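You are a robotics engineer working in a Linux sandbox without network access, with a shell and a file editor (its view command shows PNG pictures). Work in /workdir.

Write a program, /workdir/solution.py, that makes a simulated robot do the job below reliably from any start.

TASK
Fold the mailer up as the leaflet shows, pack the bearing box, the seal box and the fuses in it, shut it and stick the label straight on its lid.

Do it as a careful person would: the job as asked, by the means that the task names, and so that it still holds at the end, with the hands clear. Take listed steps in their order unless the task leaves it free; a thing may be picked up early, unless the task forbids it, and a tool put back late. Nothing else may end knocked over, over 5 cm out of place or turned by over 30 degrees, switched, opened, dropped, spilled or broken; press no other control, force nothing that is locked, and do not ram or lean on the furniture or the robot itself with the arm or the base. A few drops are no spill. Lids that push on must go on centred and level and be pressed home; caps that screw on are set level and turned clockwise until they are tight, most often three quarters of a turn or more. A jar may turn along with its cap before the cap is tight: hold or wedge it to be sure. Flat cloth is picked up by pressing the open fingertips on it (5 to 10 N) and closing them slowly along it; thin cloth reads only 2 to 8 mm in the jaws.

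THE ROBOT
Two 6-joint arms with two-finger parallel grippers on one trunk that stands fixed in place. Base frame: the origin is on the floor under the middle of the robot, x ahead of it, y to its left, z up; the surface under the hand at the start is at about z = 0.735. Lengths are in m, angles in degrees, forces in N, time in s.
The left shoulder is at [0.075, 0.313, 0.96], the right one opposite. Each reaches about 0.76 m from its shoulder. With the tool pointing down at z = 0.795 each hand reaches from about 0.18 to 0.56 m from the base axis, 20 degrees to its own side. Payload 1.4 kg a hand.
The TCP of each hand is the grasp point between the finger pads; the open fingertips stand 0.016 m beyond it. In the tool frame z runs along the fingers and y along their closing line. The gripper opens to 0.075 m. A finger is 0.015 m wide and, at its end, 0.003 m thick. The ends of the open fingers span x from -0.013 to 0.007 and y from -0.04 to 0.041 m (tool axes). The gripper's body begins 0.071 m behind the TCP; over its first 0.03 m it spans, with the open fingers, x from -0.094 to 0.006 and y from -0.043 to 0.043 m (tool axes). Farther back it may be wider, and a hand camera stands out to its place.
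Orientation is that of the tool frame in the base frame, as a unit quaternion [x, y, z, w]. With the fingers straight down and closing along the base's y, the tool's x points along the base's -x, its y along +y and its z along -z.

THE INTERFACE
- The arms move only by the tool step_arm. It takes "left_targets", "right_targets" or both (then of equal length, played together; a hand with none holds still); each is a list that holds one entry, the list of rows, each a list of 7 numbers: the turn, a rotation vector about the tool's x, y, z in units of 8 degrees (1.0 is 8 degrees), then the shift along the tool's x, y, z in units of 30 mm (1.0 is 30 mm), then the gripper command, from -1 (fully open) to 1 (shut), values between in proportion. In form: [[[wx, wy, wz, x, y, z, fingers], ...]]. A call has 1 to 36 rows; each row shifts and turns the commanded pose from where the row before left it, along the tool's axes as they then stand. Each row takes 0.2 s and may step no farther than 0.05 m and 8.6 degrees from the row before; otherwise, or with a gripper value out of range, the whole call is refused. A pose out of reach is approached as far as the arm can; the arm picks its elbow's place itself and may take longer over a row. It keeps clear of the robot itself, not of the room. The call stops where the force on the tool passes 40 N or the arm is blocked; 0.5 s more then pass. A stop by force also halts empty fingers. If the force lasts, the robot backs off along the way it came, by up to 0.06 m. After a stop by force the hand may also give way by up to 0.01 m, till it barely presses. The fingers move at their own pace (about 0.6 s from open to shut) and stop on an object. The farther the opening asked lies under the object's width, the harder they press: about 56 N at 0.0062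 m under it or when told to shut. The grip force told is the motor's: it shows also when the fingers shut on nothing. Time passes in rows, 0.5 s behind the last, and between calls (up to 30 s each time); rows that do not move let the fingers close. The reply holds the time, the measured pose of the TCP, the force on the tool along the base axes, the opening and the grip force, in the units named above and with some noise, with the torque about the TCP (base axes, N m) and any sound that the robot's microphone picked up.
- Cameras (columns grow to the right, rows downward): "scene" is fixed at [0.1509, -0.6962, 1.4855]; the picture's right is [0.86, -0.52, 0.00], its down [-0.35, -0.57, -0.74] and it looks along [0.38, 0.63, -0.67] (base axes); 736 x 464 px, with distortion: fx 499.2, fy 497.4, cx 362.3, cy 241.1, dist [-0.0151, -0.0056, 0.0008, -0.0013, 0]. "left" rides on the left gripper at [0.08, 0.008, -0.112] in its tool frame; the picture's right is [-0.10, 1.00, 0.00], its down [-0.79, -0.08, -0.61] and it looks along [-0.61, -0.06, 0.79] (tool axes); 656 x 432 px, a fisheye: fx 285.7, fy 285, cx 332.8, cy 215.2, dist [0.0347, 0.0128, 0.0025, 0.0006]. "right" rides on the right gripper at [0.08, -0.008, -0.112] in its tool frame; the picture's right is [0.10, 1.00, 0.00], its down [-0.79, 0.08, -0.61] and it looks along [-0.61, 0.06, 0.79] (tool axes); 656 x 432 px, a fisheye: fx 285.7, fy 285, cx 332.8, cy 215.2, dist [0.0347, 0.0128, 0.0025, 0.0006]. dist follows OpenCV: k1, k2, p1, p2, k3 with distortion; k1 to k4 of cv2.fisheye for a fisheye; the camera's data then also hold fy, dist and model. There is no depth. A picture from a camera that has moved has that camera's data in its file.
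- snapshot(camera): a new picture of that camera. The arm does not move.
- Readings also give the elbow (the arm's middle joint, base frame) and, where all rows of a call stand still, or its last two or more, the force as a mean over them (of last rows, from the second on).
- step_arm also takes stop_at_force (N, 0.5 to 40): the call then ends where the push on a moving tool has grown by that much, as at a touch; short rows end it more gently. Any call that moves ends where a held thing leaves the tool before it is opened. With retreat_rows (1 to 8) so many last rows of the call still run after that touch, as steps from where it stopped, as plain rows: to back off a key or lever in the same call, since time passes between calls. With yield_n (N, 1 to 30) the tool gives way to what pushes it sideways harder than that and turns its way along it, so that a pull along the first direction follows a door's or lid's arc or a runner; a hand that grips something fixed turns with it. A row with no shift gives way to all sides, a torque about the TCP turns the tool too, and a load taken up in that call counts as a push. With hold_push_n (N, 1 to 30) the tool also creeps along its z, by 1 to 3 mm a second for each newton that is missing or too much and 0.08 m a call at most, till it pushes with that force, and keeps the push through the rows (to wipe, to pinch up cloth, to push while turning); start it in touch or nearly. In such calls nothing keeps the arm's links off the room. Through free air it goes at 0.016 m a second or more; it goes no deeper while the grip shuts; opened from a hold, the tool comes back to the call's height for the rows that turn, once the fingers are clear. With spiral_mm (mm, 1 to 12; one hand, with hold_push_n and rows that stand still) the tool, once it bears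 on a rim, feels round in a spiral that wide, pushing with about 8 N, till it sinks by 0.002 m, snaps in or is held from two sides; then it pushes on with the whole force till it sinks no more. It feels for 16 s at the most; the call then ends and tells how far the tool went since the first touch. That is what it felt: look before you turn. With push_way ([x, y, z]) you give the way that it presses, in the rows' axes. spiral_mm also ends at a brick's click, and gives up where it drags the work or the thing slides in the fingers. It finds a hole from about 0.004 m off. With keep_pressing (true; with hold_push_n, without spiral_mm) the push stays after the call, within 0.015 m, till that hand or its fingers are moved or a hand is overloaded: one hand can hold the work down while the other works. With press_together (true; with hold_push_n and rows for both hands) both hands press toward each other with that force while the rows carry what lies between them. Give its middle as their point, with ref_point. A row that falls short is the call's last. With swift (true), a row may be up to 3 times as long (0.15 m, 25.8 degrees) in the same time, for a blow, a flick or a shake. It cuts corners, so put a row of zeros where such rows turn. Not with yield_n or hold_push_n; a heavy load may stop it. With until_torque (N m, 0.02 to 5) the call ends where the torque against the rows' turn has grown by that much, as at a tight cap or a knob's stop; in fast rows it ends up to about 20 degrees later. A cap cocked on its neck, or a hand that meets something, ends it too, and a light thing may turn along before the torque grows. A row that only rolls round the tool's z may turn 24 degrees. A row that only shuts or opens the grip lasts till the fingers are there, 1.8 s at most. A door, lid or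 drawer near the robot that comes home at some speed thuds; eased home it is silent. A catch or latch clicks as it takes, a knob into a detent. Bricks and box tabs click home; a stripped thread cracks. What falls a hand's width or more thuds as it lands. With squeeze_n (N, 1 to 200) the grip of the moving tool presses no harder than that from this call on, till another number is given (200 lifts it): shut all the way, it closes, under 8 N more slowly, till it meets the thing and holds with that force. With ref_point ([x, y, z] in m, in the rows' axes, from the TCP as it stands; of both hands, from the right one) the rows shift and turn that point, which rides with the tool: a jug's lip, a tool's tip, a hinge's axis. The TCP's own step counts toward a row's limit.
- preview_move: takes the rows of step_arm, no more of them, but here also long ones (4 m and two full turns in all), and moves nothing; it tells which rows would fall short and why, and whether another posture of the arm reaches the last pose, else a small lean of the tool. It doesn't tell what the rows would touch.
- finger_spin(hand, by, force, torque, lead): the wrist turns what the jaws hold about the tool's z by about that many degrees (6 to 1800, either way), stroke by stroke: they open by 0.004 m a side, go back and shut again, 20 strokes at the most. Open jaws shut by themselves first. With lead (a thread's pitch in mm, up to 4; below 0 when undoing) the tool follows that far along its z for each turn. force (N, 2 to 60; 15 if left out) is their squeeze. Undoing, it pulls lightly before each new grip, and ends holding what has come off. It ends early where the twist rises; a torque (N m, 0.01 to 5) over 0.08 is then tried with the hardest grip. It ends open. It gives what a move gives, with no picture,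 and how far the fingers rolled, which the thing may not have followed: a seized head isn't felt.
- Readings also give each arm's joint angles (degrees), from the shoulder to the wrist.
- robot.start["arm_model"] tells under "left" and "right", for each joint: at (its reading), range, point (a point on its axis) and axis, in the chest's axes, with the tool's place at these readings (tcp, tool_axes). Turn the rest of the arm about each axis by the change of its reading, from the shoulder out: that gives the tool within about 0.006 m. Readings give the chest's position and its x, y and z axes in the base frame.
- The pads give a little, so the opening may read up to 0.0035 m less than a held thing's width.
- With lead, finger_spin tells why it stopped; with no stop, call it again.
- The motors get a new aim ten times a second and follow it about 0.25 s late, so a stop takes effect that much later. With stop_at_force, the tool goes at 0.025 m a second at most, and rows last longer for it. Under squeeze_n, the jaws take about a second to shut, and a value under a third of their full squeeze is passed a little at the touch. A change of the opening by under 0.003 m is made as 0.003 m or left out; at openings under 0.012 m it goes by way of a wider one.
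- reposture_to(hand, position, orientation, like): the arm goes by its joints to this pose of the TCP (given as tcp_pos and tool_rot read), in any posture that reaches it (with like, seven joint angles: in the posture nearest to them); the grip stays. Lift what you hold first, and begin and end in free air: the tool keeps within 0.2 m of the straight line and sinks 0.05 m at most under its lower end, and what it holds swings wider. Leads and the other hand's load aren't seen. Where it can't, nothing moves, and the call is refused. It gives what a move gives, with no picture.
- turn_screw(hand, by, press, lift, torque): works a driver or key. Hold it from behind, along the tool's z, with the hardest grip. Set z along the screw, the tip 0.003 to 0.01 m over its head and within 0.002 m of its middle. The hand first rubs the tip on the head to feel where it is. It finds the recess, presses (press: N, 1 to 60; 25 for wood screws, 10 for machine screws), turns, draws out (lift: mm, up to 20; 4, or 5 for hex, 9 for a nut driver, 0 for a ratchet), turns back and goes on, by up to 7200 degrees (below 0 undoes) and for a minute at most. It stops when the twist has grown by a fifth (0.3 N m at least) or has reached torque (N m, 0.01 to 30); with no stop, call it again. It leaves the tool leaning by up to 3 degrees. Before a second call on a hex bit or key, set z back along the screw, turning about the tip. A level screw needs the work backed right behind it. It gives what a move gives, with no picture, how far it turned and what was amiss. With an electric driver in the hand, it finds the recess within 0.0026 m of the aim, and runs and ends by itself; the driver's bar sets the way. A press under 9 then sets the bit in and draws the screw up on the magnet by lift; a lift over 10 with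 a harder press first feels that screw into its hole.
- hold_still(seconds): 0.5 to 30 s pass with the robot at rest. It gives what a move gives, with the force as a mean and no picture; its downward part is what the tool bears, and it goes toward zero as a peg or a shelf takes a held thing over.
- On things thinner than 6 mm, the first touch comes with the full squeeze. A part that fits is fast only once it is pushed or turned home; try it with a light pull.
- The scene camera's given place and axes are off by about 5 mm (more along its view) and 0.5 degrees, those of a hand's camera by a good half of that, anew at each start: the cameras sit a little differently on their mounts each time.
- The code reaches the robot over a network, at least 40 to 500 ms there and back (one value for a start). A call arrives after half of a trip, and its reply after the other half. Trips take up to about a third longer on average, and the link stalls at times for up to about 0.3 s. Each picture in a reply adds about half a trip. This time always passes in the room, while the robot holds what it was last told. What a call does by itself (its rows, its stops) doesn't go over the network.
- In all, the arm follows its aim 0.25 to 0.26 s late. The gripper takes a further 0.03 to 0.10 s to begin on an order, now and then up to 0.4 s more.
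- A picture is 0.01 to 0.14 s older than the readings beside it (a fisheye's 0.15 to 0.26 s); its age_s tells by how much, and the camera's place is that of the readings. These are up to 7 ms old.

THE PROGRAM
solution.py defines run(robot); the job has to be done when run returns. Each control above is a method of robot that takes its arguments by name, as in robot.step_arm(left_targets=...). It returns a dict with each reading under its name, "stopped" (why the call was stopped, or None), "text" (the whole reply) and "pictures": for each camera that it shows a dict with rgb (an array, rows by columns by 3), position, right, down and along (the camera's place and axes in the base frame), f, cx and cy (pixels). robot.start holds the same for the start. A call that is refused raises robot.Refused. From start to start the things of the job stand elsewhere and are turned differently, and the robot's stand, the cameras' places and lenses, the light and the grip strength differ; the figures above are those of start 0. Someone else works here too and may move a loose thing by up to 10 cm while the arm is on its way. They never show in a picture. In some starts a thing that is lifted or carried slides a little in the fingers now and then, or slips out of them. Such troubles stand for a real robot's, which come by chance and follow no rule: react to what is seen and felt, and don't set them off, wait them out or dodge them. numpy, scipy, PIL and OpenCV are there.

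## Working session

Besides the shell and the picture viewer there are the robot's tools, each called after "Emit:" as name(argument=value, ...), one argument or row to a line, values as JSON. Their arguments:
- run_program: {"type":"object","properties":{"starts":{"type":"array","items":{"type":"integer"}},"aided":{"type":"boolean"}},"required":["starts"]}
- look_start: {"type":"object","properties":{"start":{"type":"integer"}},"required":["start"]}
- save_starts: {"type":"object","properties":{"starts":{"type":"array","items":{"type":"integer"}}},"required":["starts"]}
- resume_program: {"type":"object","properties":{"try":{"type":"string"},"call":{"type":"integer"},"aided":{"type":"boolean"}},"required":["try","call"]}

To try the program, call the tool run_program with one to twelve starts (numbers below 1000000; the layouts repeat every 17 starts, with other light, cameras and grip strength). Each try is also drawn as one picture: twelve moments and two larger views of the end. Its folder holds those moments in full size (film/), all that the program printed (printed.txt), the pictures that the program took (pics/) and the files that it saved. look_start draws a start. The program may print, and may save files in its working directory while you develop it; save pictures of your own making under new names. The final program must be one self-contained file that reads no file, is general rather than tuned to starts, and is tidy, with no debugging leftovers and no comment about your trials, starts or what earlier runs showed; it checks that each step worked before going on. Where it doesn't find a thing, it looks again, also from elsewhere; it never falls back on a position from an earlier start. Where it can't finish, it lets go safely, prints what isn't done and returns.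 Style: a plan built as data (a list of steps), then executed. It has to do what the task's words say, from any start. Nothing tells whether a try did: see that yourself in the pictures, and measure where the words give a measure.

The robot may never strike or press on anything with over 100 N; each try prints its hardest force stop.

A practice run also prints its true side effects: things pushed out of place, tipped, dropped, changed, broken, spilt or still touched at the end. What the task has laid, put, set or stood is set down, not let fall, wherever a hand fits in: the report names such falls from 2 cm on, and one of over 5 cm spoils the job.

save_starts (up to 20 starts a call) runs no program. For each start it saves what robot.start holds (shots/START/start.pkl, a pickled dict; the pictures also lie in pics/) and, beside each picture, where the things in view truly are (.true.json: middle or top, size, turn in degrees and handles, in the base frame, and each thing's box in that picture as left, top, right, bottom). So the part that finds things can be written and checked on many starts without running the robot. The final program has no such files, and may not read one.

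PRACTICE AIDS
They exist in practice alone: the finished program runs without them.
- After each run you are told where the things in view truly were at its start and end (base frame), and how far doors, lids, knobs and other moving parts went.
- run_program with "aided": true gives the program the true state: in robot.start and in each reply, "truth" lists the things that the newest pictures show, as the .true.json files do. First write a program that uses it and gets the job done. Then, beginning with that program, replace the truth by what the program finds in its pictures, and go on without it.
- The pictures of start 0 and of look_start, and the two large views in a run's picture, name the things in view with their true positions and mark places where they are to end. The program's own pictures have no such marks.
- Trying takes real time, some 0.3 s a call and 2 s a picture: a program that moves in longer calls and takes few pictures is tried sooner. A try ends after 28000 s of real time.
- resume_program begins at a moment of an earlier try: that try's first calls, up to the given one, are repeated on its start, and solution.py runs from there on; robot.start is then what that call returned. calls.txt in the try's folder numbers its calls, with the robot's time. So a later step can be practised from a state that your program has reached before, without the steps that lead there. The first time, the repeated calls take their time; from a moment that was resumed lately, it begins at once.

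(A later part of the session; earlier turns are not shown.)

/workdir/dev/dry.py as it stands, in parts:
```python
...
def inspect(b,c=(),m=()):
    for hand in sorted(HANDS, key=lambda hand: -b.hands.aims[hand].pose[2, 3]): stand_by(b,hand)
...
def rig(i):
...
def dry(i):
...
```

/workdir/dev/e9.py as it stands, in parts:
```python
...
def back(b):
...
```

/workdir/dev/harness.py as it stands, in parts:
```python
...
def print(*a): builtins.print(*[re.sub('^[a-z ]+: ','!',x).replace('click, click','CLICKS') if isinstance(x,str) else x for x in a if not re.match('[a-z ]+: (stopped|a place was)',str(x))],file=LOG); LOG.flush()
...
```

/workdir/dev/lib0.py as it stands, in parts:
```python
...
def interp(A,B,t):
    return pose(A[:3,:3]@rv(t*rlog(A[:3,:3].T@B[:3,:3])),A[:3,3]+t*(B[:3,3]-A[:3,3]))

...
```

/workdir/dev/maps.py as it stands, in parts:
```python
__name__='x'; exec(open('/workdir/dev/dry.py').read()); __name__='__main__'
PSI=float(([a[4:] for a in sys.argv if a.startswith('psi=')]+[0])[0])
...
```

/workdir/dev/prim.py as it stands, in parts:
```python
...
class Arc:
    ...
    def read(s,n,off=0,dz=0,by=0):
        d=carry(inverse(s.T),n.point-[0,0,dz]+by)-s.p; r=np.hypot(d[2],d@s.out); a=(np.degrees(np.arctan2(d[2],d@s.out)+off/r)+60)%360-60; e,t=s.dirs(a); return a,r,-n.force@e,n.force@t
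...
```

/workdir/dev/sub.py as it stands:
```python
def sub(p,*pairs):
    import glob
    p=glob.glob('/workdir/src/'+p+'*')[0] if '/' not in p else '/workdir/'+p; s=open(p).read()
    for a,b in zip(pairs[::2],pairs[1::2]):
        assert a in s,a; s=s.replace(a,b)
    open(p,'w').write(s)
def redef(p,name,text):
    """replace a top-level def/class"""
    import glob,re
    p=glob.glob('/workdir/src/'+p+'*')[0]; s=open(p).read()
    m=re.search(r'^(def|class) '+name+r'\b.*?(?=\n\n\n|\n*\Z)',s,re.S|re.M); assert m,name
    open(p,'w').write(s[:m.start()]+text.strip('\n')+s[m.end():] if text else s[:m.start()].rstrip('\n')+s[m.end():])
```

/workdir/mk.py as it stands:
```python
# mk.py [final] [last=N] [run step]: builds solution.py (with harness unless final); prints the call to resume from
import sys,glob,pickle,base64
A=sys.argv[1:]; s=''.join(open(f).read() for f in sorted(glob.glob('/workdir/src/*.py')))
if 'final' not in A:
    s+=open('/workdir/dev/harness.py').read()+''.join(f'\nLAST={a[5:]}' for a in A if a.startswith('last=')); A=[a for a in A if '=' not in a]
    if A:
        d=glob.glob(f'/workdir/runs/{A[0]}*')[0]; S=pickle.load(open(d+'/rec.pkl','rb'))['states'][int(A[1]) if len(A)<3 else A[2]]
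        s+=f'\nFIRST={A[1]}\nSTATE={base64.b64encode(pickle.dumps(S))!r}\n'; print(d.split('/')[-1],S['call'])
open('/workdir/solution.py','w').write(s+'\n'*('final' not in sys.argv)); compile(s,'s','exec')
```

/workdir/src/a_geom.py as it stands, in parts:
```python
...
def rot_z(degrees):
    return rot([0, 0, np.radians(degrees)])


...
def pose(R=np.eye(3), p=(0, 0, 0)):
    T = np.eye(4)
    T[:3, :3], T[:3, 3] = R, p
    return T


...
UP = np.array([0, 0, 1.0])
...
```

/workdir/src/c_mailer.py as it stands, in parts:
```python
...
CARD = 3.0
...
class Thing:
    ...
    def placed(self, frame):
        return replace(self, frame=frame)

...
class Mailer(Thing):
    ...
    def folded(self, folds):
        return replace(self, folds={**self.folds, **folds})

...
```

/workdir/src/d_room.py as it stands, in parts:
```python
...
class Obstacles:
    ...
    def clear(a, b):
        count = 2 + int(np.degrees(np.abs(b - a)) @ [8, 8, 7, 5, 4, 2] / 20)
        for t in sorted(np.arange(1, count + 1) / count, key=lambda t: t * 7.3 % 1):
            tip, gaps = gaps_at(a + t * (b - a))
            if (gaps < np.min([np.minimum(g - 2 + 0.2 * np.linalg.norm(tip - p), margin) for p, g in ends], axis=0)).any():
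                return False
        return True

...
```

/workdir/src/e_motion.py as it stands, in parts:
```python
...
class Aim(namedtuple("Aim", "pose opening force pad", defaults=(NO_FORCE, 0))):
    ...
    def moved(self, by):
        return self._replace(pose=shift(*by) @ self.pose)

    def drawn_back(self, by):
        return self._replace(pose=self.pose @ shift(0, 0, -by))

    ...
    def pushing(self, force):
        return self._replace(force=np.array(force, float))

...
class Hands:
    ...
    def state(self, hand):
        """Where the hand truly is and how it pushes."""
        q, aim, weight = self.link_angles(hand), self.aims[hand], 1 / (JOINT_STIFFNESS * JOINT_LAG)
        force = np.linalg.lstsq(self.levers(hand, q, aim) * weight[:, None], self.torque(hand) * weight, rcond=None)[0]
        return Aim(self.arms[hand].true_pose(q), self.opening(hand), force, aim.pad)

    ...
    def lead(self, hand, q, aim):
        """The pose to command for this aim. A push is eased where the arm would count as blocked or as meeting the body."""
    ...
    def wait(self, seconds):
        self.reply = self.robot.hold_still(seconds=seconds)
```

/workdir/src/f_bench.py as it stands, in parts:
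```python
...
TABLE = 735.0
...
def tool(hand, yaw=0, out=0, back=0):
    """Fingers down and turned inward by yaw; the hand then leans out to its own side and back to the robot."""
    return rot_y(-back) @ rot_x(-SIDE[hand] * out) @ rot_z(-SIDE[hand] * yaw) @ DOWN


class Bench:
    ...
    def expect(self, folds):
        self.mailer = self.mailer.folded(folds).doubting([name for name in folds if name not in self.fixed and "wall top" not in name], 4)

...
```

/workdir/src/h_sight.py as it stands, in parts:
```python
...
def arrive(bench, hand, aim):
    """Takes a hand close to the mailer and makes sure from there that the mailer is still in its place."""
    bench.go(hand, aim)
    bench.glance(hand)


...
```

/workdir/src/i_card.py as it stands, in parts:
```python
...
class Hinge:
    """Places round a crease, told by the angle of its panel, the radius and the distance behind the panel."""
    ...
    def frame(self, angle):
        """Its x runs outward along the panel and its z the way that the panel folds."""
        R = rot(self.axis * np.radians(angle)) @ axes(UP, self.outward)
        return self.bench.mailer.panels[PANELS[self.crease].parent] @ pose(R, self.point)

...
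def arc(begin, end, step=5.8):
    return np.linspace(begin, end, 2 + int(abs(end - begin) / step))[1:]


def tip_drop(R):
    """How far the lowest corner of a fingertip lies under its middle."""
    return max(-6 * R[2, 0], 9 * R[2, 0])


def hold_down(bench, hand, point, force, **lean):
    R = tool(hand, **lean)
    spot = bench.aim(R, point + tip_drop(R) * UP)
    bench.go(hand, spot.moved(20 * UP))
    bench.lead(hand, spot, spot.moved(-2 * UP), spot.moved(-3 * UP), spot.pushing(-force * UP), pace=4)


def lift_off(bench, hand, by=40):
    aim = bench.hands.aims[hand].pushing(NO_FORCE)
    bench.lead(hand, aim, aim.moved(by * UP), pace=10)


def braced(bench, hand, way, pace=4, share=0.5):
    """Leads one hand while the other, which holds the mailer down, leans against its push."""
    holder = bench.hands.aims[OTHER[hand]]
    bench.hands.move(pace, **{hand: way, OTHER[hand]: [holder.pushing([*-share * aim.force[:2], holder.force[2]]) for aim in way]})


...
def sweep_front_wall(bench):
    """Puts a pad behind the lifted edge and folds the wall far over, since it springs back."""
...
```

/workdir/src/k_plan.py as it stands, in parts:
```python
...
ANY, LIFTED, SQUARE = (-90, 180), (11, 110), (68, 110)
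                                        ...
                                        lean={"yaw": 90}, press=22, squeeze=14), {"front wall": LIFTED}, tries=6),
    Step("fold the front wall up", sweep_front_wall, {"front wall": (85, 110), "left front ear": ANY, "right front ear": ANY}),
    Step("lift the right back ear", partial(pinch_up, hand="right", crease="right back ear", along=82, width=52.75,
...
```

```bash
cd /workdir; cat src/b_arm.py src/c_mailer.py; ./lga 082_start16 | cut -c1-200 | head -50
```

```text
# ---------------------------------------------------------------- the arms

JOINTS = [0, 1, 3, 4, 5, 6]
TIP = shift(0, 0, 16)
FULL_OPENING = 75.0
NO_BALLS = np.zeros((0, 4))
LINK_MASSES = np.array([1.4, 1.0, 0.47, 0.4, 0.75])
JOINT_FLEX = np.radians([0, 0.04, 0.0, 0.29, 0.26, 0])
JOINT_PLAY = np.radians([0, 0, 0, 0.09, 0.07, 0])
JOINT_BACKLASH = np.radians([0.13, 0.02, 0, 0.01, 0.02, 0.02])
JOINT_LAG = np.radians([0.14, 0.35, 0.2, 0.32, 0.27, 0.22])
JOINT_STIFFNESS = 1000 * np.array([80, 80, 80, 10.5, 10, 10])
LOAD_FLEX = np.radians([0.035, 0.035, 0.035, 0.28, 0.28, 0.28]) / 1000
STRAIGHT_ELBOW = np.radians(18)
READY_POSTURE = np.radians([25, 35, 80, 55, 90, 0])
# The errors of an arm: joint offsets, then turn and shift of its camera, then of its base.
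ERROR_MEAN = np.r_[np.zeros(12), np.radians([0, -0.9, 0]), 0, 0, 0]
ERROR_SPREAD = np.r_[np.radians([0.6, 0.5, 0.5, 4, 3, 4]), [0.005] * 3, [2.2] * 3,
                     np.radians([0.3, 0.4, 0.1]), 14, 8, 6]


def cross(a, b):
    return a[..., [1, 2, 0]] * b[..., [2, 0, 1]] - a[..., [2, 0, 1]] * b[..., [1, 2, 0]]


class Arm:
    """Kinematics of one arm, as its motors read it and as it truly stands."""

    def __init__(self, start, name):
        model = start["arm_model"][name]
        chest = pose(np.array(start["chest axes"]).T, 1000 * np.array(start["chest position"]))
        self.name = name
        self.at = np.radians(model["at"])[JOINTS]
        self.limits = np.radians(model["range"])[JOINTS]
        self.limits[2, 0] = max(self.limits[2, 0], STRAIGHT_ELBOW)
        self.points = carry(chest, 1000 * np.array(model["point"])[JOINTS])
        self.axes = unit(np.array(model["axis"])[JOINTS] @ chest[:3, :3].T)
        tool = chest @ pose(np.array(model["tool_axes"]).T, 1000 * np.array(model["tcp"]))
        self.tool = pose(Rotation.from_matrix(tool[:3, :3]).as_matrix(), tool[:3, 3]) @ TIP
        self.errors = ERROR_MEAN.copy()
        self.load = NO_BALLS

    def chain(self, q):
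        """The fingertip pose, the joint axes and points on them at these joint angles."""
        R, t = np.eye(3), np.zeros(3)
        joint_axes, points = np.empty((6, 3)), np.empty((6, 3))
        for i in range(6):
            joint_axes[i], points[i] = R @ self.axes[i], R @ self.points[i] + t
            R = R @ rot(self.axes[i] * (q[i] - self.at[i]))
            t = points[i] - R @ self.points[i]
        return pose(R, t) @ self.tool, joint_axes, points

    def sag(self, q):
        T, joint_axes, p = self.chain(q)
        centres = np.array([(p[1] + p[2]) / 2, (p[2] + p[3]) / 2, (p[3] + p[4]) / 2, p[5], carry(T, [-44, 0, -101])])
        moments = np.array([LINK_MASSES[max(j - 1, 0):] @ (centres[max(j - 1, 0):] - p[j]) for j in range(6)])
        torque = 0.00981 * (joint_axes[:, 1] * moments[:, 0] - joint_axes[:, 0] * moments[:, 1])
        return JOINT_FLEX * torque + JOINT_PLAY * np.tanh(torque / 0.05)

    def base(self, errors):
        foot = pose(p=self.points[0])
        return foot @ nudge(errors[12:]) @ inverse(foot)

    def true_pose(self, q):
        return self.base(self.errors) @ self.chain(q + self.errors[:6] + self.sag(q))[0]

    def leeway(self, q):
        """Degrees left to the nearest joint stop."""
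        return np.degrees(np.minimum(q - self.limits[:, 0], self.limits[:, 1] - q).min())

    def _solve(self, T, q, low, high, rounds):
        for _ in range(rounds):
            F, joint_axes, points = self.chain(q)
            miss = np.concatenate([T[:3, 3] - F[:3, 3], 200 * rotvec(T[:3, :3] @ F[:3, :3].T)])
            if miss @ miss < 1e-4:
                break
            J = np.hstack([cross(joint_axes, F[:3, 3] - points), 200 * joint_axes]).T
            step = np.linalg.solve(J.T @ J + 30 * np.eye(6), J.T @ miss)
            q = np.clip(q + step * min(1, 0.4 / np.abs(step).max()), low, high)
        return q, np.sqrt(miss @ miss)

    def read_angles(self, T, q):
        """The joint angles at which the motors read this fingertip pose."""
        return self._solve(T, q, -np.pi, np.pi, 8)[0]

    def angles_for(self, T, q, margin=2.5, rounds=25):
        """Joint readings near q that truly put the fingertips at T, and by how much they miss."""
        goal = inverse(self.base(self.errors)) @ T
        low, high = self.limits[:, 0] + np.radians(margin), self.limits[:, 1] - np.radians(margin)
        for _ in range(2):
            extra = self.errors[:6] + self.sag(q)
            q, miss = self._solve(goal, q + extra, low + extra, high + extra, rounds)
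            q = q - extra
        return q, miss


# ---------------------------------------------------------------- the mailer
# Its frame lies on the table under the middle of the base: u runs to the lid, v to the left.

CARD = 3.0
Panel = namedtuple("Panel", "parent hinge outward corners")


def both_sides(half):
    return half + [(u, -v) for u, v in reversed(half)]


def cut_blank():
    panels = {
        "base": Panel(None, (0, 0), (1, 0), both_sides([(56.5, 93.3), (-56.5, 93.3)])),
        "front wall": Panel("base", (-56.5, 0), (-1, 0), both_sides([(-56.5, 89.85), (-114.7, 89.85)])),
        "back wall": Panel("base", (56.5, 0), (1, 0), both_sides([(114.4, 89.85), (56.5, 89.85)])),
        "lid": Panel("back wall", (114.4, 0), (1, 0), both_sides([(224.2, 82.1), (114.4, 82.1)])),
        "tuck flap": Panel("lid", (224.2, 0), (1, 0), both_sides(
            [(277.5, 56), (274.5, 67), (266.5, 74.7), (255.5, 77.6), (224.2, 77.6)])),
    }
    ear = [(113, 89.85), (111.5, 116.7), (98.2, 142.6), (64, 142.6), (60, 139), (60, 89.85)]
    wing = [(218.4, 82.1), (203.2, 131.6), (164.5, 131.6), (141.3, 117.2), (129.2, 106.3), (121.1, 95.3), (117, 82.1)]
    for side, sign in SIDE.items():
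        for name, parent, corners in (
                ("front ear", "front wall", [(-u, v) for u, v in reversed(ear)]),
                ("back ear", "back wall", ear),
                ("lid wing", "lid", wing),
                ("outer wall", "base", [(58, 93.3), (58, 151.35), (-58, 151.35), (-58, 93.3)]),
                ("wall top", side + " outer wall", [(54.5, 151.35), (54.5, 158.1), (-54.5, 158.1), (-54.5, 151.35)]),
                ("inner wall", side + " wall top", [(54.3, 158.1), (51, 215.2), (-51, 215.2), (-54.3, 158.1)])):
            mirrored = [(u, sign * v) for u, v in corners][::sign]
            panels[f"{side} {name}"] = Panel(parent, (0, mirrored[0][1]), (0, sign), mirrored)
    return panels


PANELS = cut_blank()
CREASES = [name for name in PANELS if name != "base"]


def crease_line(name):
    """A point of a crease and the axis round which it folds up, in the flat blank."""
    panel = PANELS[name]
    return np.array([*panel.hinge, CARD / 2]), np.array([panel.outward[1], -panel.outward[0], 0.0])


def hangs_on(name, crease):
    return name is not None and (name == crease or hangs_on(PANELS[name].parent, crease))


HANGS_ON = np.array([[hangs_on(name, crease) for crease in CREASES] for name in PANELS])


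@dataclass(eq=False)
class Thing:
    """Something that can slide and turn on its support. The doubts tell how well its turn and its place are known."""
    frame: np.ndarray
    doubts: np.ndarray = field(default_factory=lambda: np.array([20.0, 50, 50]), kw_only=True)

    def placed(self, frame):
        return replace(self, frame=frame)

    def changed(self, by):
        return self.placed(self.frame @ pose(rot_z(by[0]), [by[1], by[2], 0]))

    def edge_motion(self, edges):
        turning = np.radians(cross(edges.points - self.frame[:3, 3], edges.normals) @ self.frame[:3, 2])
        return np.column_stack([turning, edges.normals @ self.frame[:3, :2]])

    def is_straight(self, points):
        return True


@dataclass(eq=False)
class Mailer(Thing):
    """Where the mailer stands and how far each crease is folded, in degrees."""
    folds: dict = field(default_factory=lambda: dict.fromkeys(CREASES, 0.0))
    doubts: np.ndarray = field(default_factory=lambda: np.r_[20, 50, 50, [0.3] * len(CREASES)], kw_only=True)
    bloom = 0.15

    def folded(self, folds):
        return replace(self, folds={**self.folds, **folds})

    def doubting(self, creases, degrees):
        return replace(self, doubts=np.r_[self.doubts[:3], np.where(np.isin(CREASES, list(creases)), degrees, self.doubts[3:])])

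    @cached_property
    def panels(self):
        """For each panel, the pose that takes its points from the flat blank to the room."""
        poses = {"base": self.frame}
        for name in CREASES:
            point, axis = crease_line(name)
            R = rot(axis * np.radians(self.folds[name]))
            poses[name] = poses[PANELS[name].parent] @ pose(R, point - R @ point)
        return poses

    def solids(self):
        return {name: Solid(T, PANELS[name].corners, CARD) for name, T in self.panels.items()}

    def changed(self, by):
        return super().changed(by).folded({name: self.folds[name] + more for name, more in zip(CREASES, by[3:])})

    def edge_motion(self, edges):
        folding = [cross(edges.points - carry(self.panels[name], point), edges.normals) @ self.panels[name][:3, :3] @ axis
                   for name, (point, axis) in zip(CREASES, map(crease_line, CREASES))]
        return np.hstack([super().edge_motion(edges), np.radians(folding).T * HANGS_ON[edges.owners]])

    def is_straight(self, points):
        """The lock tabs and the thumb notch break the edges that they lie on."""
        u, v = points[:, 0], np.abs(points[:, 1])
        return ~((v > 215) & (np.abs(np.abs(u) - 30) < 13) | (u < -114) & (v < 12))

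    def paint(self, picture):
        return brown(picture)


== 082_start16
# survey[64] M-4,-3,-1 dz-1,-0 edge 233 l:3,0,0,1 #0 fw=17 #1 fw=90 lfe=-25 rfe=-25 #2 rbe=17 #3 rbe=84 #4 bw=41 lbe=90 #5 lfe=90 #6 rfe=80 #7 row=16 #8 low=16 gl[349] row=5(20) >>[360] !CLICKS #9 low
```

```bash
cd /workdir; cat lg; ls -d tries/* | tail -22; for r in 082_start5 078_start7 078_start15; do echo == $r; ./lgs $r 1 | sed 's/ l1[0-9].*w0.0//' | head -32; done; ./lgs 082_start16 1 41 56 | sed 's/ l1[0-9].*w0.0//'
```

```text
#!/bin/bash
# lg run [step]: summary of a run's log, or the full log of a step
f=$(ls -d /workdir/runs/$1*)/log.txt
if [ -z "$2" ]; then echo "== $(basename $(dirname $f))"; grep -v '^    \|^-' $f | tr '\n' ' ' | tr -s ' ' | cut -c1-${W:-3000}; echo; else sed -n "/^-$2\$/,/^#/p" $f | cut -c3-${W:-200}; fi
== 082_start5
[97] l-33,136,4 d-2,0,0 F-2,1,-6 w0.0 r27,-109,5 d-4,-3,1 F3,2,-7 w0.0 M0,13,12
[98] l-34,137,4 d-3,1,0 F-2,0,-6 w0.0 r33,-106,4 d1,0,1 F3,3,-7 w0.0 M2,16,14
[99] l-34,136,4 d-4,0,0 F-2,0,-6 w0.0 r34,-105,4 d2,1,1 F3,3,-6 w0.0 M2,16,14
[100] l-1,125,32 d-1,0,-1 F0,0,-1 w0.0 r0,-124,33 d0,1,-1 F0,0,0 w0.0
[107] l9,39,3 d-3,-1,-1 F0,0,-19 w0.0
[110] r-113,-45,8 d0,0,-0 F0,0,-1 w40.0
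[111] r-107,-45,25 d-4,0,2 F6,1,-3 w40.3 l9,40,3 d-3,0,-1 F-2,0,-19 w0.0 fw=31
[112] r-99,-48,33 d-11,-3,-1 F4,1,-1 w40.3 fw=39
[113] r-91,-50,40 d-19,-5,-4 F5,0,0 w40.3 M4,-1,3 fw=48
[114] r-45,-46,50 d9,-1,4 F4,1,-3 w40.3 M4,-1,3 fw=98
[115] r-29,-45,45 d7,0,3 F3,1,-4 w40.3 M4,-1,3 fw=120
[116] r-19,-45,38 d2,0,2 F3,1,-5 w40.3 M4,-1,3 fw=135
[117] r-38,-54,18 d-23,-9,-12 F5,0,-8 w40.3 M4,-1,3 fw=134
[118] r-38,-54,18 d-23,-9,-12 F5,0,-9 w40.6 M4,-1,3 fw=135
[119] r-38,-54,17 d-23,-9,-13 F5,-1,-11 w40.6 M4,-1,3 fw=135
[120] r-37,-55,17 d-23,-10,-13 F6,-1,-12 w40.6 M4,-1,3 fw=136
[121] r-37,-54,18 d-23,-9,-13 F6,-1,-15 w40.6 M4,-1,3 fw=136
[122] r-37,-54,17 d-22,-9,-13 F7,-1,-17 w40.6 M4,-1,3 fw=137
[124] r-72,-45,84 d0,0,1 F0,0,-0 w40.0 M5,0,3 fw=81
[125] l9,40,42 d-2,0,-2 F0,0,0 w0.0 M5,0,3 fw=81
[132]
[135] r-80,-46,39 d-1,-1,-2 F0,0,-0 w40.0
[136] r-65,-44,45 d6,1,2 F0,0,-0 w40.0
[137] r-46,-44,47 d9,1,1 F2,0,-0 w40.3 l9,40,3 d-2,0,-1 F-1,0,-20 w0.0 fw=107
[138] r-34,-44,43 d2,1,1 F2,0,-1 w40.3 l9,40,3 d-2,0,-1 F-1,0,-19 w0.0 fw=123
[139] r-27,-44,37 d-5,1,1 F3,0,-3 w40.3 l9,40,3 d-2,0,-1 F-1,0,-20 w0.0 fw=135
[140] r-22,-44,33 d-7,1,2 F4,1,-12 w40.3 l9,40,3 d-2,0,-1 F-1,0,-19 w0.0 fw=143
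[141] r-21,-45,31 d-7,0,1 F4,0,-14 w40.3 l9,40,3 d-2,1,-1 F-1,0,-19 w0.0 fw=144
[142] r-20,-45,30 d-6,0,-0 F5,0,-16 w40.3 l8,40,3 d-2,1,-1 F-1,0,-19 w0.0 fw=147
[143] r-20,-44,29 d-5,1,-2 F5,0,-16 w40.6 l9,40,3 d-2,1,-1 F-1,0,-19 w0.0 fw=148
[144] r-18,-45,26 d-3,0,-4 F6,-1,-17 w40.3 l7,41,2 d-4,1,-2 F-1,1,-19 w0.0 fw=153
[146] r-71,-46,83 d0,-1,0 F0,0,-1 w40.0 fw=94
== 078_start7
[140] l-99,92,4 d5,2,1 F-2,-1,-4 w0.0 r57,-107,4 d3,-2,1 F-3,0,-8 w0.0 M-20,-3,33
[141] l-100,91,4 d4,2,1 F-2,-1,-5 w0.0 r57,-106,4 d3,-2,1 F-4,1,-7 w0.0 M-21,-3,33
[142] l-101,91,4 d3,2,1 F-2,-2,-5 w0.0 r55,-107,4 d1,-2,1 F-4,2,-7 w0.0 M-22,-2,33
[143] l-1,126,32 d-1,1,-2 F0,1,2 w0.0 r0,-123,34 d0,2,1 F0,0,-0 w0.0 M5,2,-6
[153] l73,119,5 d6,-1,1 F-3,1,-6 w0.0 r4,-127,4 d-4,0,-0 F3,0,-6 w0.0 M-2,-1,4
[154] l70,120,4 d3,-1,1 F-4,1,-5 w0.0 r8,-128,4 d-1,-1,-0 F3,0,-7 w0.0 M-2,-2,5
[155] l68,121,4 d1,0,1 F-4,2,-5 w0.0 r9,-128,4 d1,-1,0 F3,0,-7 w0.0 M-2,-2,6
[156] l83,115,31 d-2,0,-3 F0,1,2 w0.0 r1,-124,35 d1,1,1 F0,0,-1 w0.0
[163]
[166] r-110,-45,18 d-1,0,0 F0,0,-1 w40.0
[167] r-106,-46,25 d-4,-1,2 F5,1,-2 w40.3 fw=31
[168] r-101,-46,33 d-12,-1,-1 F4,0,-1 w40.3 fw=41
[169] r-92,-45,41 d-21,0,-2 F5,0,-1 w40.6 fw=54
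[170] r-43,-45,49 d11,0,4 F4,1,-3 w40.3 fw=108
[171] r-31,-44,44 d6,1,2 F3,0,-2 w40.3 fw=125
[172] r-24,-45,38 d-2,0,2 F3,1,-5 w40.3 fw=135
[173] r-19,-45,33 d-5,0,2 F4,0,-11 w40.3 fw=143
[174] r-18,-46,32 d-4,-1,1 F4,0,-14 w40.3 fw=145
[175] r-17,-46,31 d-3,-1,0 F5,0,-15 w40.3 fw=147
[176] r-17,-46,29 d-2,-1,-1 F5,0,-16 w40.3 fw=148
[177] r-14,-49,25 d0,-4,-5 F5,0,-16 w40.3 fw=154
[179] r-72,-45,83 d0,0,-1 F0,0,-1 w40.0 fw=95
[180]
[185] @364,-20,20 fw=95 lfe=-41 rfe=-41 
== 078_start15
[122]
[125] r-111,-44,13 d0,1,-1 F0,0,0 w39.9
[126] r-107,-46,23 d-4,-1,0 F6,1,-2 w40.7 fw=29
[127] r-103,-45,31 d-14,0,-3 F5,0,-0 w40.3 fw=37
[128] r-92,-48,38 d-21,-3,-5 F6,0,1 w40.7 M2,-2,3 fw=47
[129] r-54,-44,48 d1,1,3 F6,1,-4 w40.3 M2,-2,3 fw=90
[130] r-27,-43,40 d9,2,-2 F4,-1,-2 w40.3 M2,-2,3 fw=126
[131] r-22,-43,36 d0,2,0 F3,0,-4 w40.3 M2,-2,3 fw=135
[132] r-33,-47,22 d-18,-2,-8 F4,-2,-6 w40.3 M2,-2,3 fw=138
[133] r-33,-48,22 d-18,-3,-8 F5,-1,-9 w40.7 M2,-2,3 fw=138
[134] r-33,-48,22 d-18,-3,-8 F5,-1,-11 w40.7 M2,-2,3 fw=138
[135] r-33,-47,22 d-18,-2,-9 F5,-1,-13 w40.7 M2,-2,3 fw=138
[136] r-32,-48,22 d-18,-3,-9 F6,-1,-15 w40.7 M2,-2,3 fw=139
[137] r-32,-48,21 d-18,-3,-9 F6,-2,-16 w40.7 M2,-2,3 fw=140
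[138] r-32,-47,21 d-17,-2,-10 F7,-2,-17 w40.7 M2,-2,3 fw=142
[139] r-31,-48,20 d-16,-3,-10 F7,-2,-19 w40.7 M2,-2,3 fw=143
[141] r-72,-44,82 d-1,1,-1 F0,-1,1 w39.9 M2,-2,3 fw=85
[142] M2,-2,3
[149] l9,40,3 d-3,0,-1 F0,1,-18 w0.0
[152] r-75,-46,41 d-1,-1,-2 F0,0,0 w39.9
[153] r-64,-43,42 d8,2,-1 F0,-1,2 w39.9
[154] r-45,-44,44 d9,1,-1 F2,-1,2 w40.3 fw=108
[155] r-35,-44,41 d2,1,-1 F2,-1,-0 w40.3 fw=123
[156] r-27,-44,34 d-5,1,-2 F2,-1,-1 w40.3 fw=137
[157] r-23,-44,29 d-8,1,-1 F4,0,-10 w40.3 fw=144
[158] r-22,-45,28 d-8,0,-2 F4,0,-13 w40.3 fw=146
[159] r-22,-45,27 d-7,0,-3 F5,0,-14 w40.7 fw=147
[160] r-22,-45,27 d-7,0,-4 F5,0,-16 w40.7 fw=148
[161] r-21,-45,26 d-6,0,-4 F6,-1,-17 w40.7 fw=149
[163] r-72,-45,81 d-1,0,-2 F0,0,1 w39.9
[164]
[169] @340,-115,5 fw=91 lfe=-28 rfe=-28 
[169] r-24,-45,28 d-9,0,-2 F4,0,-12 w40.5 fw=144
[170] r-25,-46,27 d-10,-1,-3 F4,0,-13 w40.5 fw=145
[171] r-25,-45,26 d-10,0,-4 F5,0,-14 w40.5 fw=146
[172] r-25,-46,25 d-10,-1,-5 F5,-1,-15 w40.5 fw=147
[173] r-24,-46,25 d-10,-1,-5 F6,-1,-17 w40.5 fw=148
[174] r-24,-46,24 d-9,-1,-6 F6,-1,-19 w40.5 fw=149
[176] r-72,-46,81 d0,-1,-2 F0,-1,2 w40.1
[177]
[182] @362,-65,3 fw=90 lfe=-25 rfe=-25 ls: cannot access 'tries/*': No such file or directory
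```

```bash
cd /workdir; cat > tmp/ed.py <<'EOF'
import sys; sys.path.insert(0,'dev')
from sub import *
redef('i_','sweep_front_wall','''def sweep_front_wall(bench):
    """Puts a pad behind the lifted edge and folds the wall far over, since it springs back. It pushes harder where the wall lags."""
    hand, hinge, width, rest = "right", Hinge(bench, "front wall", -45), 58.2, bench.mailer.folds["front wall"]

    def at(angle, push, radius=width):
        R = tool(hand, 90, np.interp(angle, [30, 90], [15, 30]), np.interp(angle, [40, 100], [12, 0]))
        pad, depth = np.sign(R[:, 1] @ hinge.outward), np.interp(angle, [35, 60, 115, 150], [min(rest, 17), 17, 17, 10])
        slope = np.degrees(np.arctan2(pad * R[:, 1] @ hinge.outward, -pad * R[2, 1]))
        aim = hinge.aim(R, angle, radius, CARD / 2, 40, pad=pad).pushing(push * hinge.frame(max(angle, slope - 12))[:3, 2])
        return aim.moved(tip_drop(R) * UP - depth * hinge.frame(max(angle, slope))[:3, 0])

    def lag(angle):
        return (at(angle, 1).point - bench.hands.state(hand).point) @ at(angle, 1).force

    hold_down(bench, "left", [12, 40, CARD], 20, out=25, back=-5)
    angle, push = (rest + 3, 6) if rest < 45 else (rest - 12, 1)
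    arrive(bench, hand, at(angle, 0, width + 8).drawn_back(32))
    bench.lead(hand, at(angle, 0, width + 8), at(angle, 0, width + 1))
    while angle < 135:
        goal = min(angle + np.clip(16 - 1.5 * lag(angle), 3, 16), 135)
        braced(bench, hand, [at(a, push) for a in (angle, *arc(angle, goal, 5))])
        angle, push = goal, np.clip(push + lag(goal) / 9, 1, 12)
    for push in range(7, 26, 2):
        braced(bench, hand, [at(min(128 + 1.5 * push, 151), push)] * 2, share=0.3)
        if lag(150) < 0:
            break
    bench.hands.wait(5)
    braced(bench, hand, [at(140, 4), at(120, 2), at(100, 0), at(80, 0), at(75, 0).moved(40 * UP)], 8)
    bench.expect({"front wall": 89, "left front ear": -20, "right front ear": -20})
    lift_off(bench, "left")
''')
EOF
python tmp/ed.py; python mk.py 082_start2 1 last=1
```

```text
082_start2 106
```

Emit:
resume_program(
  try="082_start2",
  call=106,
  aided=true,
)

```text
start 2: the program ran to its end; ended at 385 s after 90 calls; force stops 0; side effects: none; picture: runs/083_start2/film.png
truly, at the start (base frame, m): mailer middle [0.222, -0.179, 0.736], turned -77.0 degrees; bearing box middle [0.447, 0.289, 0.753], turned 157.0 degrees; mailer inside top [0.226, -0.178, 0.738], turned -77.0 degrees; seal box middle [0.398, 0.219, 0.758], turned 146.0 degrees; fuses middle [0.349, 0.148, 0.755], turned 156.0 degrees; label middle [0.309, -0.473, 0.81], turned -59.0 degrees; spares board middle [0.398, 0.219, 0.739], turned 153.0 degrees; mailer left lid wing middle [0.365, -0.04, 0.736], turned to 0.0 degrees (shut 90.0, open 0.0); mailer left back ear middle [0.278, -0.048, 0.736], turned to 0.0 degrees (shut 90.0, open 0.0); mailer left inner wall middle [0.18, 0.003, 0.736], turned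 to 0.0 degrees (shut 90.0, open 0.0); mailer right back ear middle [0.33, -0.272, 0.736], turned to 0.0 degrees (shut 90.0, open 0.0); mailer left wall top middle [0.187, -0.028, 0.736], turned to 0.0 degrees (shut 90.0, open 0.0); mailer back wall middle [0.306, -0.16, 0.736], turned to -0.0 degrees (shut 90.0, open 0.0); mailer right outer wall middle [0.25, -0.298, 0.736], turned to -0.0 degrees (shut 90.0, open 0.0); mailer right lid wing middle [0.411, -0.241, 0.736], turned to 0.0 degrees (shut 90.0, open 0.0); mailer right wall top middle [0.257, -0.33, 0.736], turned to 0.0 degrees (shut 90.0, open 0.0)
truly, at the end (base frame, m): mailer middle [0.339, -0.144, 0.737], turned -78.0 degrees; bearing box middle [0.447, 0.289, 0.753], turned 157.0 degrees; mailer inside top [0.343, -0.143, 0.738], turned -78.0 degrees; seal box middle [0.398, 0.219, 0.758], turned 146.0 degrees; fuses middle [0.349, 0.148, 0.755], turned 156.0 degrees; label middle [0.309, -0.473, 0.81], turned -59.0 degrees; label feeder middle [0.345, -0.451, 0.772], turned -59.0 degrees; mailer left inner wall middle [0.3, 0.039, 0.737], turned to -0.0 degrees (shut 90.0, open 0.0); mailer right inner wall middle [0.378, -0.327, 0.737], turned to -0.1 degrees (shut 90.0, open 0.0); spares board middle [0.398, 0.219, 0.739], turned 153.0 degrees; mailer right front ear middle [0.299, -0.268, 0.764], turned to -18.6 degrees (shut 90.0, open 0.0); mailer left wall top middle [0.307, 0.008, 0.737], turned to 0.2 degrees (shut 90.0, open 0.0); mailer right wall top middle [0.371, -0.295, 0.737], turned to 0.1 degrees (shut 90.0, open 0.0); mailer left outer wall middle [0.314, -0.024, 0.737], turned to 0.3 degrees (shut 90.0, open 0.0); mailer left back ear middle [0.397, -0.014, 0.737], turned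 to 0.1 degrees (shut 90.0, open 0.0); mailer right outer wall middle [0.364, -0.264, 0.737], turned to 0.3 degrees (shut 90.0, open 0.0)
truly, parts that move: mailer left lid wing turns from 90 (shut) to 0 (open) degrees: 0 at the start, 0 to 0.3 on the way, 0.3 at the end; mailer left back ear turns from 90 (shut) to 0 (open) degrees: 0 at the start, 0 to 0.2 on the way, 0.1 at the end; mailer left inner wall turns from 90 (shut) to 0 (open) degrees: 0 at the start, 0 to 0 on the way, -0 at the end; mailer right back ear turns from 90 (shut) to 0 (open) degrees: 0 at the start, -0.1 to 0.5 on the way, 0.3 at the end; mailer left wall top turns from 90 (shut) to 0 (open) degrees: 0 at the start, 0 to 0.3 on the way, 0.2 at the end; mailer back wall turns from 90 (shut) to 0 (open) degrees: -0 at the start, -0 to 0.2 on the way, 0 at the end; mailer right outer wall turns from 90 (shut) to 0 (open) degrees: -0 at the start, -0 to 0.3 on the way, 0.3 at the end; mailer right lid wing turns from 90 (shut) to 0 (open) degrees: 0 at the start, 0 to 0.7 on the way, 0.6 at the end
reached all cpu 23
```

```bash
cd /workdir; ./lga 083; ./lgs 083 1 1 70 | sed 's/ l[0-9]*,[34][0-9],.*w0.0//'
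```

```text
== 083_start2
#1 fw=89 lfe=-19 rfe=-19 
[114] l-80,127,5 d4,6,1 F2,0,-8 w0.0 r103,-53,4 d-4,-5,1 F2,3,-6 w0.0 M-26,13,23
[115] l-80,126,5 d4,5,1 F2,-2,-7 w0.0 r114,-45,5 d7,2,1 F2,3,-5 w0.0 M-23,14,24
[116] l-80,125,5 d4,4,2 F2,-3,-7 w0.0 r114,-45,4 d7,2,1 F1,2,-5 w0.0 M-23,14,24
[117] l3,126,33 d3,1,-0 F0,-1,-2 w0.0 r85,-114,32 d0,1,-1 F0,0,-0 w0.0 M1,2,-6
[127] l74,120,5 d3,-1,1 F-3,1,-6 w0.0 r9,-128,4 d-3,-2,0 F3,0,-6 w0.0 M-2,-1,4
[128] l73,120,5 d2,-1,1 F-3,1,-6 w0.0 r9,-127,4 d-2,-1,1 F3,1,-7 w0.0 M-2,-1,4
[129] l69,122,5 d-2,1,1 F-3,1,-6 w0.0 r13,-128,4 d2,-1,1 F4,1,-8 w0.0 M-2,-1,6
[130] l85,115,32 d0,0,-2 F0,0,-0 w0.0 r0,-125,35 d0,0,1 F0,0,-1 w0.0
[137]
[140] r-110,-45,5 d-1,0,-0 F0,0,1 w39.9
[141] r-104,-47,17 d-1,-2,-0 F3,0,3 w40.3 fw=31
[142] r-93,-50,28 d1,-5,-1 F3,1,3 w40.3 M2,0,3 fw=44
[143] r-80,-50,37 d2,-5,-1 F3,1,2 w40.3 M5,0,4 fw=57
[144] r-59,-48,45 d9,-3,1 F3,1,0 w40.3 M5,0,5 fw=79
[145] r-47,-47,46 d7,-2,1 F4,0,-0 w40.3 M6,-1,5 fw=92
[146] r-43,-48,44 d0,-3,0 F4,0,-1 w40.3 M6,-1,5 fw=97
[147] r-40,-48,41 d-9,-3,1 F4,1,-4 w40.3 M6,-1,5 fw=101
[148] r-37,-48,39 d-9,-3,0 F4,1,-4 w40.3 M6,-1,5 fw=106
[149] r-30,-47,37 d-4,-2,-1 F4,0,-5 w40.3 M7,-1,5 fw=118
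[150] r-24,-47,33 d-1,-2,-3 F4,0,-3 w40.3 M7,-1,5 fw=129
[151] r-21,-47,31 d0,-2,-4 F5,0,-4 w40.3 M7,-1,5 fw=135
[152] r-20,-47,29 d-1,-2,-4 F6,0,-7 w40.7 M7,-1,6 fw=137
[153] r-19,-47,28 d-2,-2,-3 F7,0,-9 w40.7 M7,-1,6 fw=140
[155] r-72,-45,83 d-1,0,-0 F0,0,1 w39.9 M7,-1,6 fw=82
[156] M7,-1,6
[164] l-60,38,39 d1,-2,0 F0,1,1 w2.7
[166] l-63,61,82 d1,1,-0 F0,0,-0 w26.2
[172]
[175] r-76,-46,42 d0,-1,-1 F0,0,-1 w39.9
[176] r-60,-46,46 d1,-1,1 F1,0,-2 w40.3
[177] r-54,-46,46 d-4,-1,1 F2,1,-2 w40.3 fw=97
[178] r-46,-46,44 d-3,-1,1 F2,0,-1 w40.3 fw=107
[179] r-40,-46,42 d-6,-1,1 F2,0,-2 w40.3 fw=116
[180] r-35,-46,39 d-6,-1,0 F2,0,-2 w40.3 fw=124
[181] r-32,-46,37 d-6,-1,-0 F3,0,-3 w40.3 fw=130
[182] r-25,-47,35 d-2,-2,-1 F5,0,-5 w40.3 fw=136
[183] r-24,-47,33 d-3,-2,-2 F6,0,-7 w40.7 fw=138
[184] r-23,-47,31 d-4,-2,-2 F7,0,-9 w40.7 fw=142
[185] r-22,-48,31 d-5,-3,-1 F7,1,-12 w40.7 fw=143
[186] r-21,-48,29 d-6,-3,-0 F8,1,-14 w40.7 fw=145
[187] r-20,-48,28 d-5,-3,-1 F8,0,-15 w40.7 fw=147
[188] r-20,-48,27 d-5,-3,-2 F9,0,-16 w40.7 fw=148
[190] r-73,-46,85 d-1,-1,2 F1,1,-2 w39.9 M2,0,2
[191] M2,-1,2
[196] @338,-141,12 fw=89 lfe=-19 rfe=-19 
```

```bash
cd /workdir; cat dev/dry.py; cat src/d_room.py | sed -n 1,130p
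```

```text
# dry run of the plan: reach and clearances.  usage: dry.py layouts... [from=word]
exec(open('/workdir/dev/env.py').read()); import traceback,time
def short(n): return ''.join(w[0] for w in n.split())
Bench.glance=lambda b,*c:None
def see_closely(b,h,p): return p
def find_item(b,n): return b.pieces[n]
def is_labelled(b): return True
for s in PLAN:
    if getattr(s.check,'__name__','')=='is_labelled' or 'lock' in s.name: s.check=is_labelled
def inspect(b,c=(),m=()):
    for hand in sorted(HANDS, key=lambda hand: -b.hands.aims[hand].pose[2, 3]): stand_by(b,hand)
VERB='-v' in sys.argv
def rig(i):
    b=layout(i); H=b.hands; worst={}; rows=[0]; grip={}
    def play(tracks,**o):
        n=max(map(len,tracks.values())); rows[0]+=n+4; O=Obstacles(b.solids())
        for i in range(n):
            for h,t in tracks.items(): H.row(h,*t[min(i,len(t)-1)])
            if i%2 and i<n-1: continue
            B={h:b.balls(h) for h in HANDS}
            def note(k,g): worst[k]=min(worst.get(k,1e9),g)
            note('arms',ball_gap(B['left'],B['right'])-10)
            C={h:arm_balls(H.arms[h],H.led.get(h,H.angles[h]),H.aims[h].opening) for h in HANDS}
            note('cmd',min(ball_gap(C['left'],C['right']),ball_gap(C['left'],B['right']),ball_gap(B['left'],C['right']))-10)
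            for h in tracks:
                note(h[0]+':cmdbody',body_gap(H.arms[h],H.angles[h]+H.levers(h,H.angles[h],H.aims[h])@H.aims[h].force/JOINT_STIFFNESS,H.aims[h].opening)-4)
                a=H.arms[h]; q=H.angles[h]; far=B[h][np.linalg.norm(B[h][:,:3]-B[h][0,:3],axis=1).clip(None,np.linalg.norm(B[h][:,:3]-B[h][len(FINGER_BALLS),:3],axis=1))>25]
                if not len(a.load):
                  for k,g in zip(O.names,O.gaps(far)):
                    if VERB or k not in (*PANELS,*ITEMS,'label'): note(h[0]+':'+(short(k) if k in PANELS else k),g)
                m=np.degrees(np.minimum(q-a.limits[:,0],a.limits[:,1]-q)); note(f'{h[0]}:J{m.argmin()+1}',m.min())
    H.play=play; H.state=lambda h:H.aims[h]; H.wait=lambda t:None
    def opening(h):
        f=sys._getframe(1); return f.f_locals['hold'].width if 'hold' in f.f_locals else max(H.aims[h].opening,2)
    H.opening=opening; return b,worst,rows
def dry(i):
    b,worst,rows=rig(i); out=f'## {i}'; inspect(b); worst.clear()
    for k,s in enumerate(PLAN):
        o=''; F=b.mailer.frame
        try:
            for t in range(s.tries):
                if t and s.is_done(b): break
                t0=time.process_time(); make_room(b,s.rehearsal or s.action,s.place); t0=time.process_time()-t0; o+=' cpu%.0f'%t0*(t0>5); o+=''.join(f' m{k}={g:.0f}' for k,g in worst.items() if g<6); worst.clear(); s.action(b); inspect(b)
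            else: o+=' NOTDONE'
            if t>1: o+=f' x{t}'
        except Trouble as e: o+=f' TROUBLE {e} {[(f.name,f.lineno) for f in traceback.extract_tb(e.__traceback__)[1:-1]]}'
        if F is not b.mailer.frame: o+=' @%.0f,%.0f,%.0f'%(*b.mailer.frame[:2,3],heading(b.mailer.frame))
        o+=''.join(f' {k}={g:.0f}' for k,g in worst.items() if g<6); worst.clear()
        if o: out+=('\n' if VERB else ' |')+f'{k}'+(' '+s.name if VERB else '')+o
        if 'TROUBLE' in o: break
    return out+' T%.0f'%(rows[0]/5)
if __name__=='__main__':
    from multiprocessing import get_context
    with get_context('fork').Pool(2) as p:
        for o in p.imap(dry,[int(a) for a in sys.argv[1:] if a.isdigit()] or range(17)): print(o)

# ---------------------------------------------------------------- keeping clear of things

Solid = namedtuple("Solid", "pose corners height")


def block(T, length, width, height):
    """A box that stands on the origin of T."""
    return Solid(T, both_sides([(length / 2, width / 2), (-length / 2, width / 2)]), height)


def finger_balls():
    balls = []
    for back, flare, radius in ((2, 5, 1.5), (8, 11, 2.2), (15, 18, 3), (23, 26, 4), (32, 36, 5.3),
                                (42, 50, 7), (53, 80, 9), (66, 104, 11)):
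        for x in np.linspace(6 - radius, radius - flare, int(np.ceil((6 + flare) / (5 + 1.5 * radius)))):
            balls.append((x, radius, -back, radius))
    return np.array(balls)


FINGER_BALLS = finger_balls()
PALM_BALLS = np.array(
    [(x, y, -89, 11) for x in np.linspace(-88, -4, 5) for y in np.linspace(-34, 34, 4)]
    + [(-44, 0, -back, 31) for back in (118, 140, 165)]
    + [(x, 0, -131, 11) for x in (0, 20, 40, 60)] + [(85, 0, -133, 22), (-80, 0, -120, 17)])


def carry_balls(T, balls):
    return np.column_stack([carry(T, balls[:, :3]), balls[:, 3]])


def hand_balls(T, opening, *load):
    """Balls (centre, radius) that fill a hand whose fingertips are at T."""
    finger = FINGER_BALLS + [0, opening / 2, 0, 0]
    return carry_balls(T, np.vstack([finger, finger * [1, -1, 1, 1], PALM_BALLS, *load]))


def arm_balls(arm, q, opening, as_read=False):
    errors = 0 * arm.errors if as_read else arm.errors
    T, joint_axes, (_, shoulder, elbow, wrist, knuckle, _) = arm.chain(q + errors[:6])
    forearm = elbow + rot(joint_axes[2] * np.radians(-35)) @ unit(wrist - elbow) * 80
    links = np.array([(*(shoulder + t * (elbow - shoulder)), 48) for t in (0, 0.25, 0.5, 0.75, 1)]
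                     + [(*(forearm + t * (wrist - forearm)), 45) for t in (0, 0.25, 0.5, 0.75, 1)]
                     + [(*knuckle, 40), (*(knuckle + 37 * SIDE[arm.name] * joint_axes[4]), 39),
                        (*carry(T, [-44, 0, -195]), 36)])
    base = arm.base(errors)
    links[:, :3] = carry(base, links[:, :3])
    return np.vstack([hand_balls(base @ T, opening, arm.load), links])


def ball_gap(a, b):
    return (cdist(a[:, :3], b[:, :3]) - a[:, 3:] - b[:, 3]).min()


class Obstacles:
    def __init__(self, solids):
        self.names = list(solids)
        self.planes = np.zeros((len(solids), 12, 4))
        for planes, (T, corners, height) in zip(self.planes, solids.values()):
            corners = np.array(corners, float)
            normals = unit((np.roll(corners, -1, 0) - corners)[:, ::-1] * [1, -1])
            sides = np.column_stack([normals, np.zeros(len(corners)), -(normals * corners).sum(1)])
            planes[:] = np.vstack([[0, 0, -1, 0], [0, 0, 1, -height], np.resize(sides, (10, 4))]) @ inverse(T)

    def gaps(self, balls, axis=1):
        """How far the balls stay from each solid, or with axis 0 each ball from the solids."""
        beyond = self.planes[..., :3] @ balls[:, :3].T + self.planes[..., 3:]
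        over, beside = beyond[:, :2].max(1), beyond[:, 2:].max(1)
        distance = np.hypot(over.clip(0), beside.clip(0)) + np.maximum(over, beside).clip(None, 0)
        return (distance - balls[:, 3]).min(axis)

    def arm_gaps(self, arm, q, opening):
        return np.append(self.gaps(arm_balls(arm, q, opening)), body_gap(arm, q, opening))

    def hits(self, eye, rays):
        """For each ray from the eye, the first solid that it meets and how far off that is."""
        toward = self.planes[..., :3] @ rays.T + 1e-9
        depths = -(self.planes @ np.append(eye, 1))[..., None] / toward
        enter, leave = np.where(toward < 0, depths, 0).max(1), np.where(toward > 0, depths, np.inf).min(1)
        enter[leave <= enter.clip(0)] = np.inf
        return enter.argmin(0), enter.min(0)


KEEP_OUT = Obstacles({"platform": block(shift(0, 0, 790), 336, 820, 72)})


def body_gap(arm, q, opening):
    """How far the arm stays from the robot's body by the robot's own reckoning, which cuts short any move that touches."""
    balls = arm_balls(arm, q, opening, as_read=True)
    hand, upper_arm = balls[:-13], balls[-13:-8]
    return min(KEEP_OUT.gaps(balls)[0], ball_gap(hand, upper_arm) - 30)


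def find_route(arm, begin, end, opening, obstacles, other_arm):
    """Postures that lead from begin to end, clear of the obstacles and the other arm; None if there are none."""
    def gaps_at(q):
        balls = arm_balls(arm, q, opening)
        return balls[0, :3], np.r_[obstacles.gaps(balls), ball_gap(balls, other_arm) - 15, body_gap(arm, q, opening)]

    def clear(a, b):
        count = 2 + int(np.degrees(np.abs(b - a)) @ [8, 8, 7, 5, 4, 2] / 20)
        for t in sorted(np.arange(1, count + 1) / count, key=lambda t: t * 7.3 % 1):
            tip, gaps = gaps_at(a + t * (b - a))
            if (gaps < np.min([np.minimum(g - 2 + 0.2 * np.linalg.norm(tip - p), margin) for p, g in ends], axis=0)).any():
                return False
        return True

    def shortened(route):
        skip = next((i for i in range(len(route) - 1, 1, -1) if clear(route[0], route[i])), 1)
        return route[1:] and [route[skip]] + shortened(route[skip:])

    ends, margin = [gaps_at(begin), gaps_at(end)], 22
    if clear(begin, end):
        return [end]
    chance, own, others = np.random.default_rng(0), [[end]], [[begin]]
    for turn, margin in enumerate(np.linspace(22, 8, 500)):
        own, others = others, own
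        path, share, by = own[0], 0, [0, 0, 50 + 50 * (turn // 2)]
        if turn >= 6:
            path, share = own[int(len(own) * chance.random() ** 2)], chance.random() ** 3
            by = chance.uniform(0.3, 1) * chance.normal([-20, 70 * SIDE[arm.name], 80], [70, 100, 60])
        via = arm.angles_for(shift(*by) @ arm.true_pose(blend := path[-1] + share * (others[0][0] - path[-1])), blend, rounds=6)[0]
        if clear(path[-1], via):
            own.append(path + [via])
            for other in sorted(others, key=lambda other: np.linalg.norm(other[-1] - via))[:4]:
                if clear(via, other[-1]):
                    route = own[-1] + other[::-1]
                    return shortened(route if route[0] is begin else route[::-1])
    return None
```

```bash
cd /workdir; export OMP_NUM_THREADS=1 OPENBLAS_NUM_THREADS=1; cat > tmp/sw.py <<'EOF'
__name__='x'
exec(open('/workdir/dev/dry.py').read())
import re as _re
src=open('src/i_card.py').read(); body=_re.search(r'def sweep_front_wall.*?\n\n\n',src,_re.S)[0]
for along,hv,hu,out,back in ((-45,40,12,25,-5),(-32,30,12,25,-5),(-28,25,12,30,-5),(-28,15,12,35,-5),(-28,10,20,40,-5),(-28,25,20,30,-12)):
    exec(body.replace('-45)',f'{along})').replace('[12, 40, CARD], 20, out=25, back=-5',f'[{hu}, {hv}, CARD], 20, out={out}, back={back}'))
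    for place in ((343,-142,9),(370,-65,0)):
        b,worst,rows=rig(0); b.mailer=b.mailer.placed(pose(rot_z(place[2]),[*place[:2],TABLE])).folded({'front wall':17}); inspect(b); worst.clear()
        sweep_front_wall(b); print((along,hv,hu,out,back),place,{k:round(float(g)) for k,g in worst.items() if g<12 or k in('arms','cmd')})
EOF
python tmp/sw.py -v
```

```text
(-45, 40, 12, 25, -5) (343, -142, 9) {'arms': 23, 'cmd': 20, 'r:cmdbody': 4, 'r:fw': 6}
(-45, 40, 12, 25, -5) (370, -65, 0) {'arms': 24, 'cmd': 15, 'r:fw': 7}
(-32, 30, 12, 25, -5) (343, -142, 9) {'arms': 5, 'cmd': -3, 'r:cmdbody': 2, 'r:fw': 6}
(-32, 30, 12, 25, -5) (370, -65, 0) {'arms': 5, 'cmd': -7, 'r:fw': 7}
(-28, 25, 12, 30, -5) (343, -142, 9) {'arms': 5, 'cmd': -2, 'r:cmdbody': 1, 'r:fw': 6}
(-28, 25, 12, 30, -5) (370, -65, 0) {'arms': 5, 'cmd': -5, 'r:fw': 7}
(-28, 15, 12, 35, -5) (343, -142, 9) {'arms': 4, 'cmd': -3, 'r:cmdbody': 1, 'r:fw': 6}
(-28, 15, 12, 35, -5) (370, -65, 0) {'arms': 4, 'cmd': -4, 'r:fw': 7}
(-28, 10, 20, 40, -5) (343, -142, 9) {'arms': 6, 'cmd': 1, 'l:b': 12, 'r:cmdbody': 1, 'r:fw': 6}
(-28, 10, 20, 40, -5) (370, -65, 0) {'arms': 6, 'cmd': 0, 'l:b': 11, 'r:fw': 7}
(-28, 25, 20, 30, -12) (343, -142, 9) {'arms': 5, 'cmd': -2, 'r:cmdbody': 1, 'r:fw': 6}
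(-28, 25, 20, 30, -12) (370, -65, 0) {'arms': 6, 'cmd': -8, 'r:fw': 7}
```

```bash
cd /workdir; cat > tmp/ed.py <<'EOF'
import sys; sys.path.insert(0,'dev')
from sub import *
sub('i_','        if lag(150) < 0:','        if push > 13 and lag(150) < 0:')
sub('k_','"left front ear": ANY, "right front ear": ANY}),','"left front ear": ANY, "right front ear": ANY}, tries=6),')
EOF
python tmp/ed.py; python mk.py
```

```text
(no output)
```

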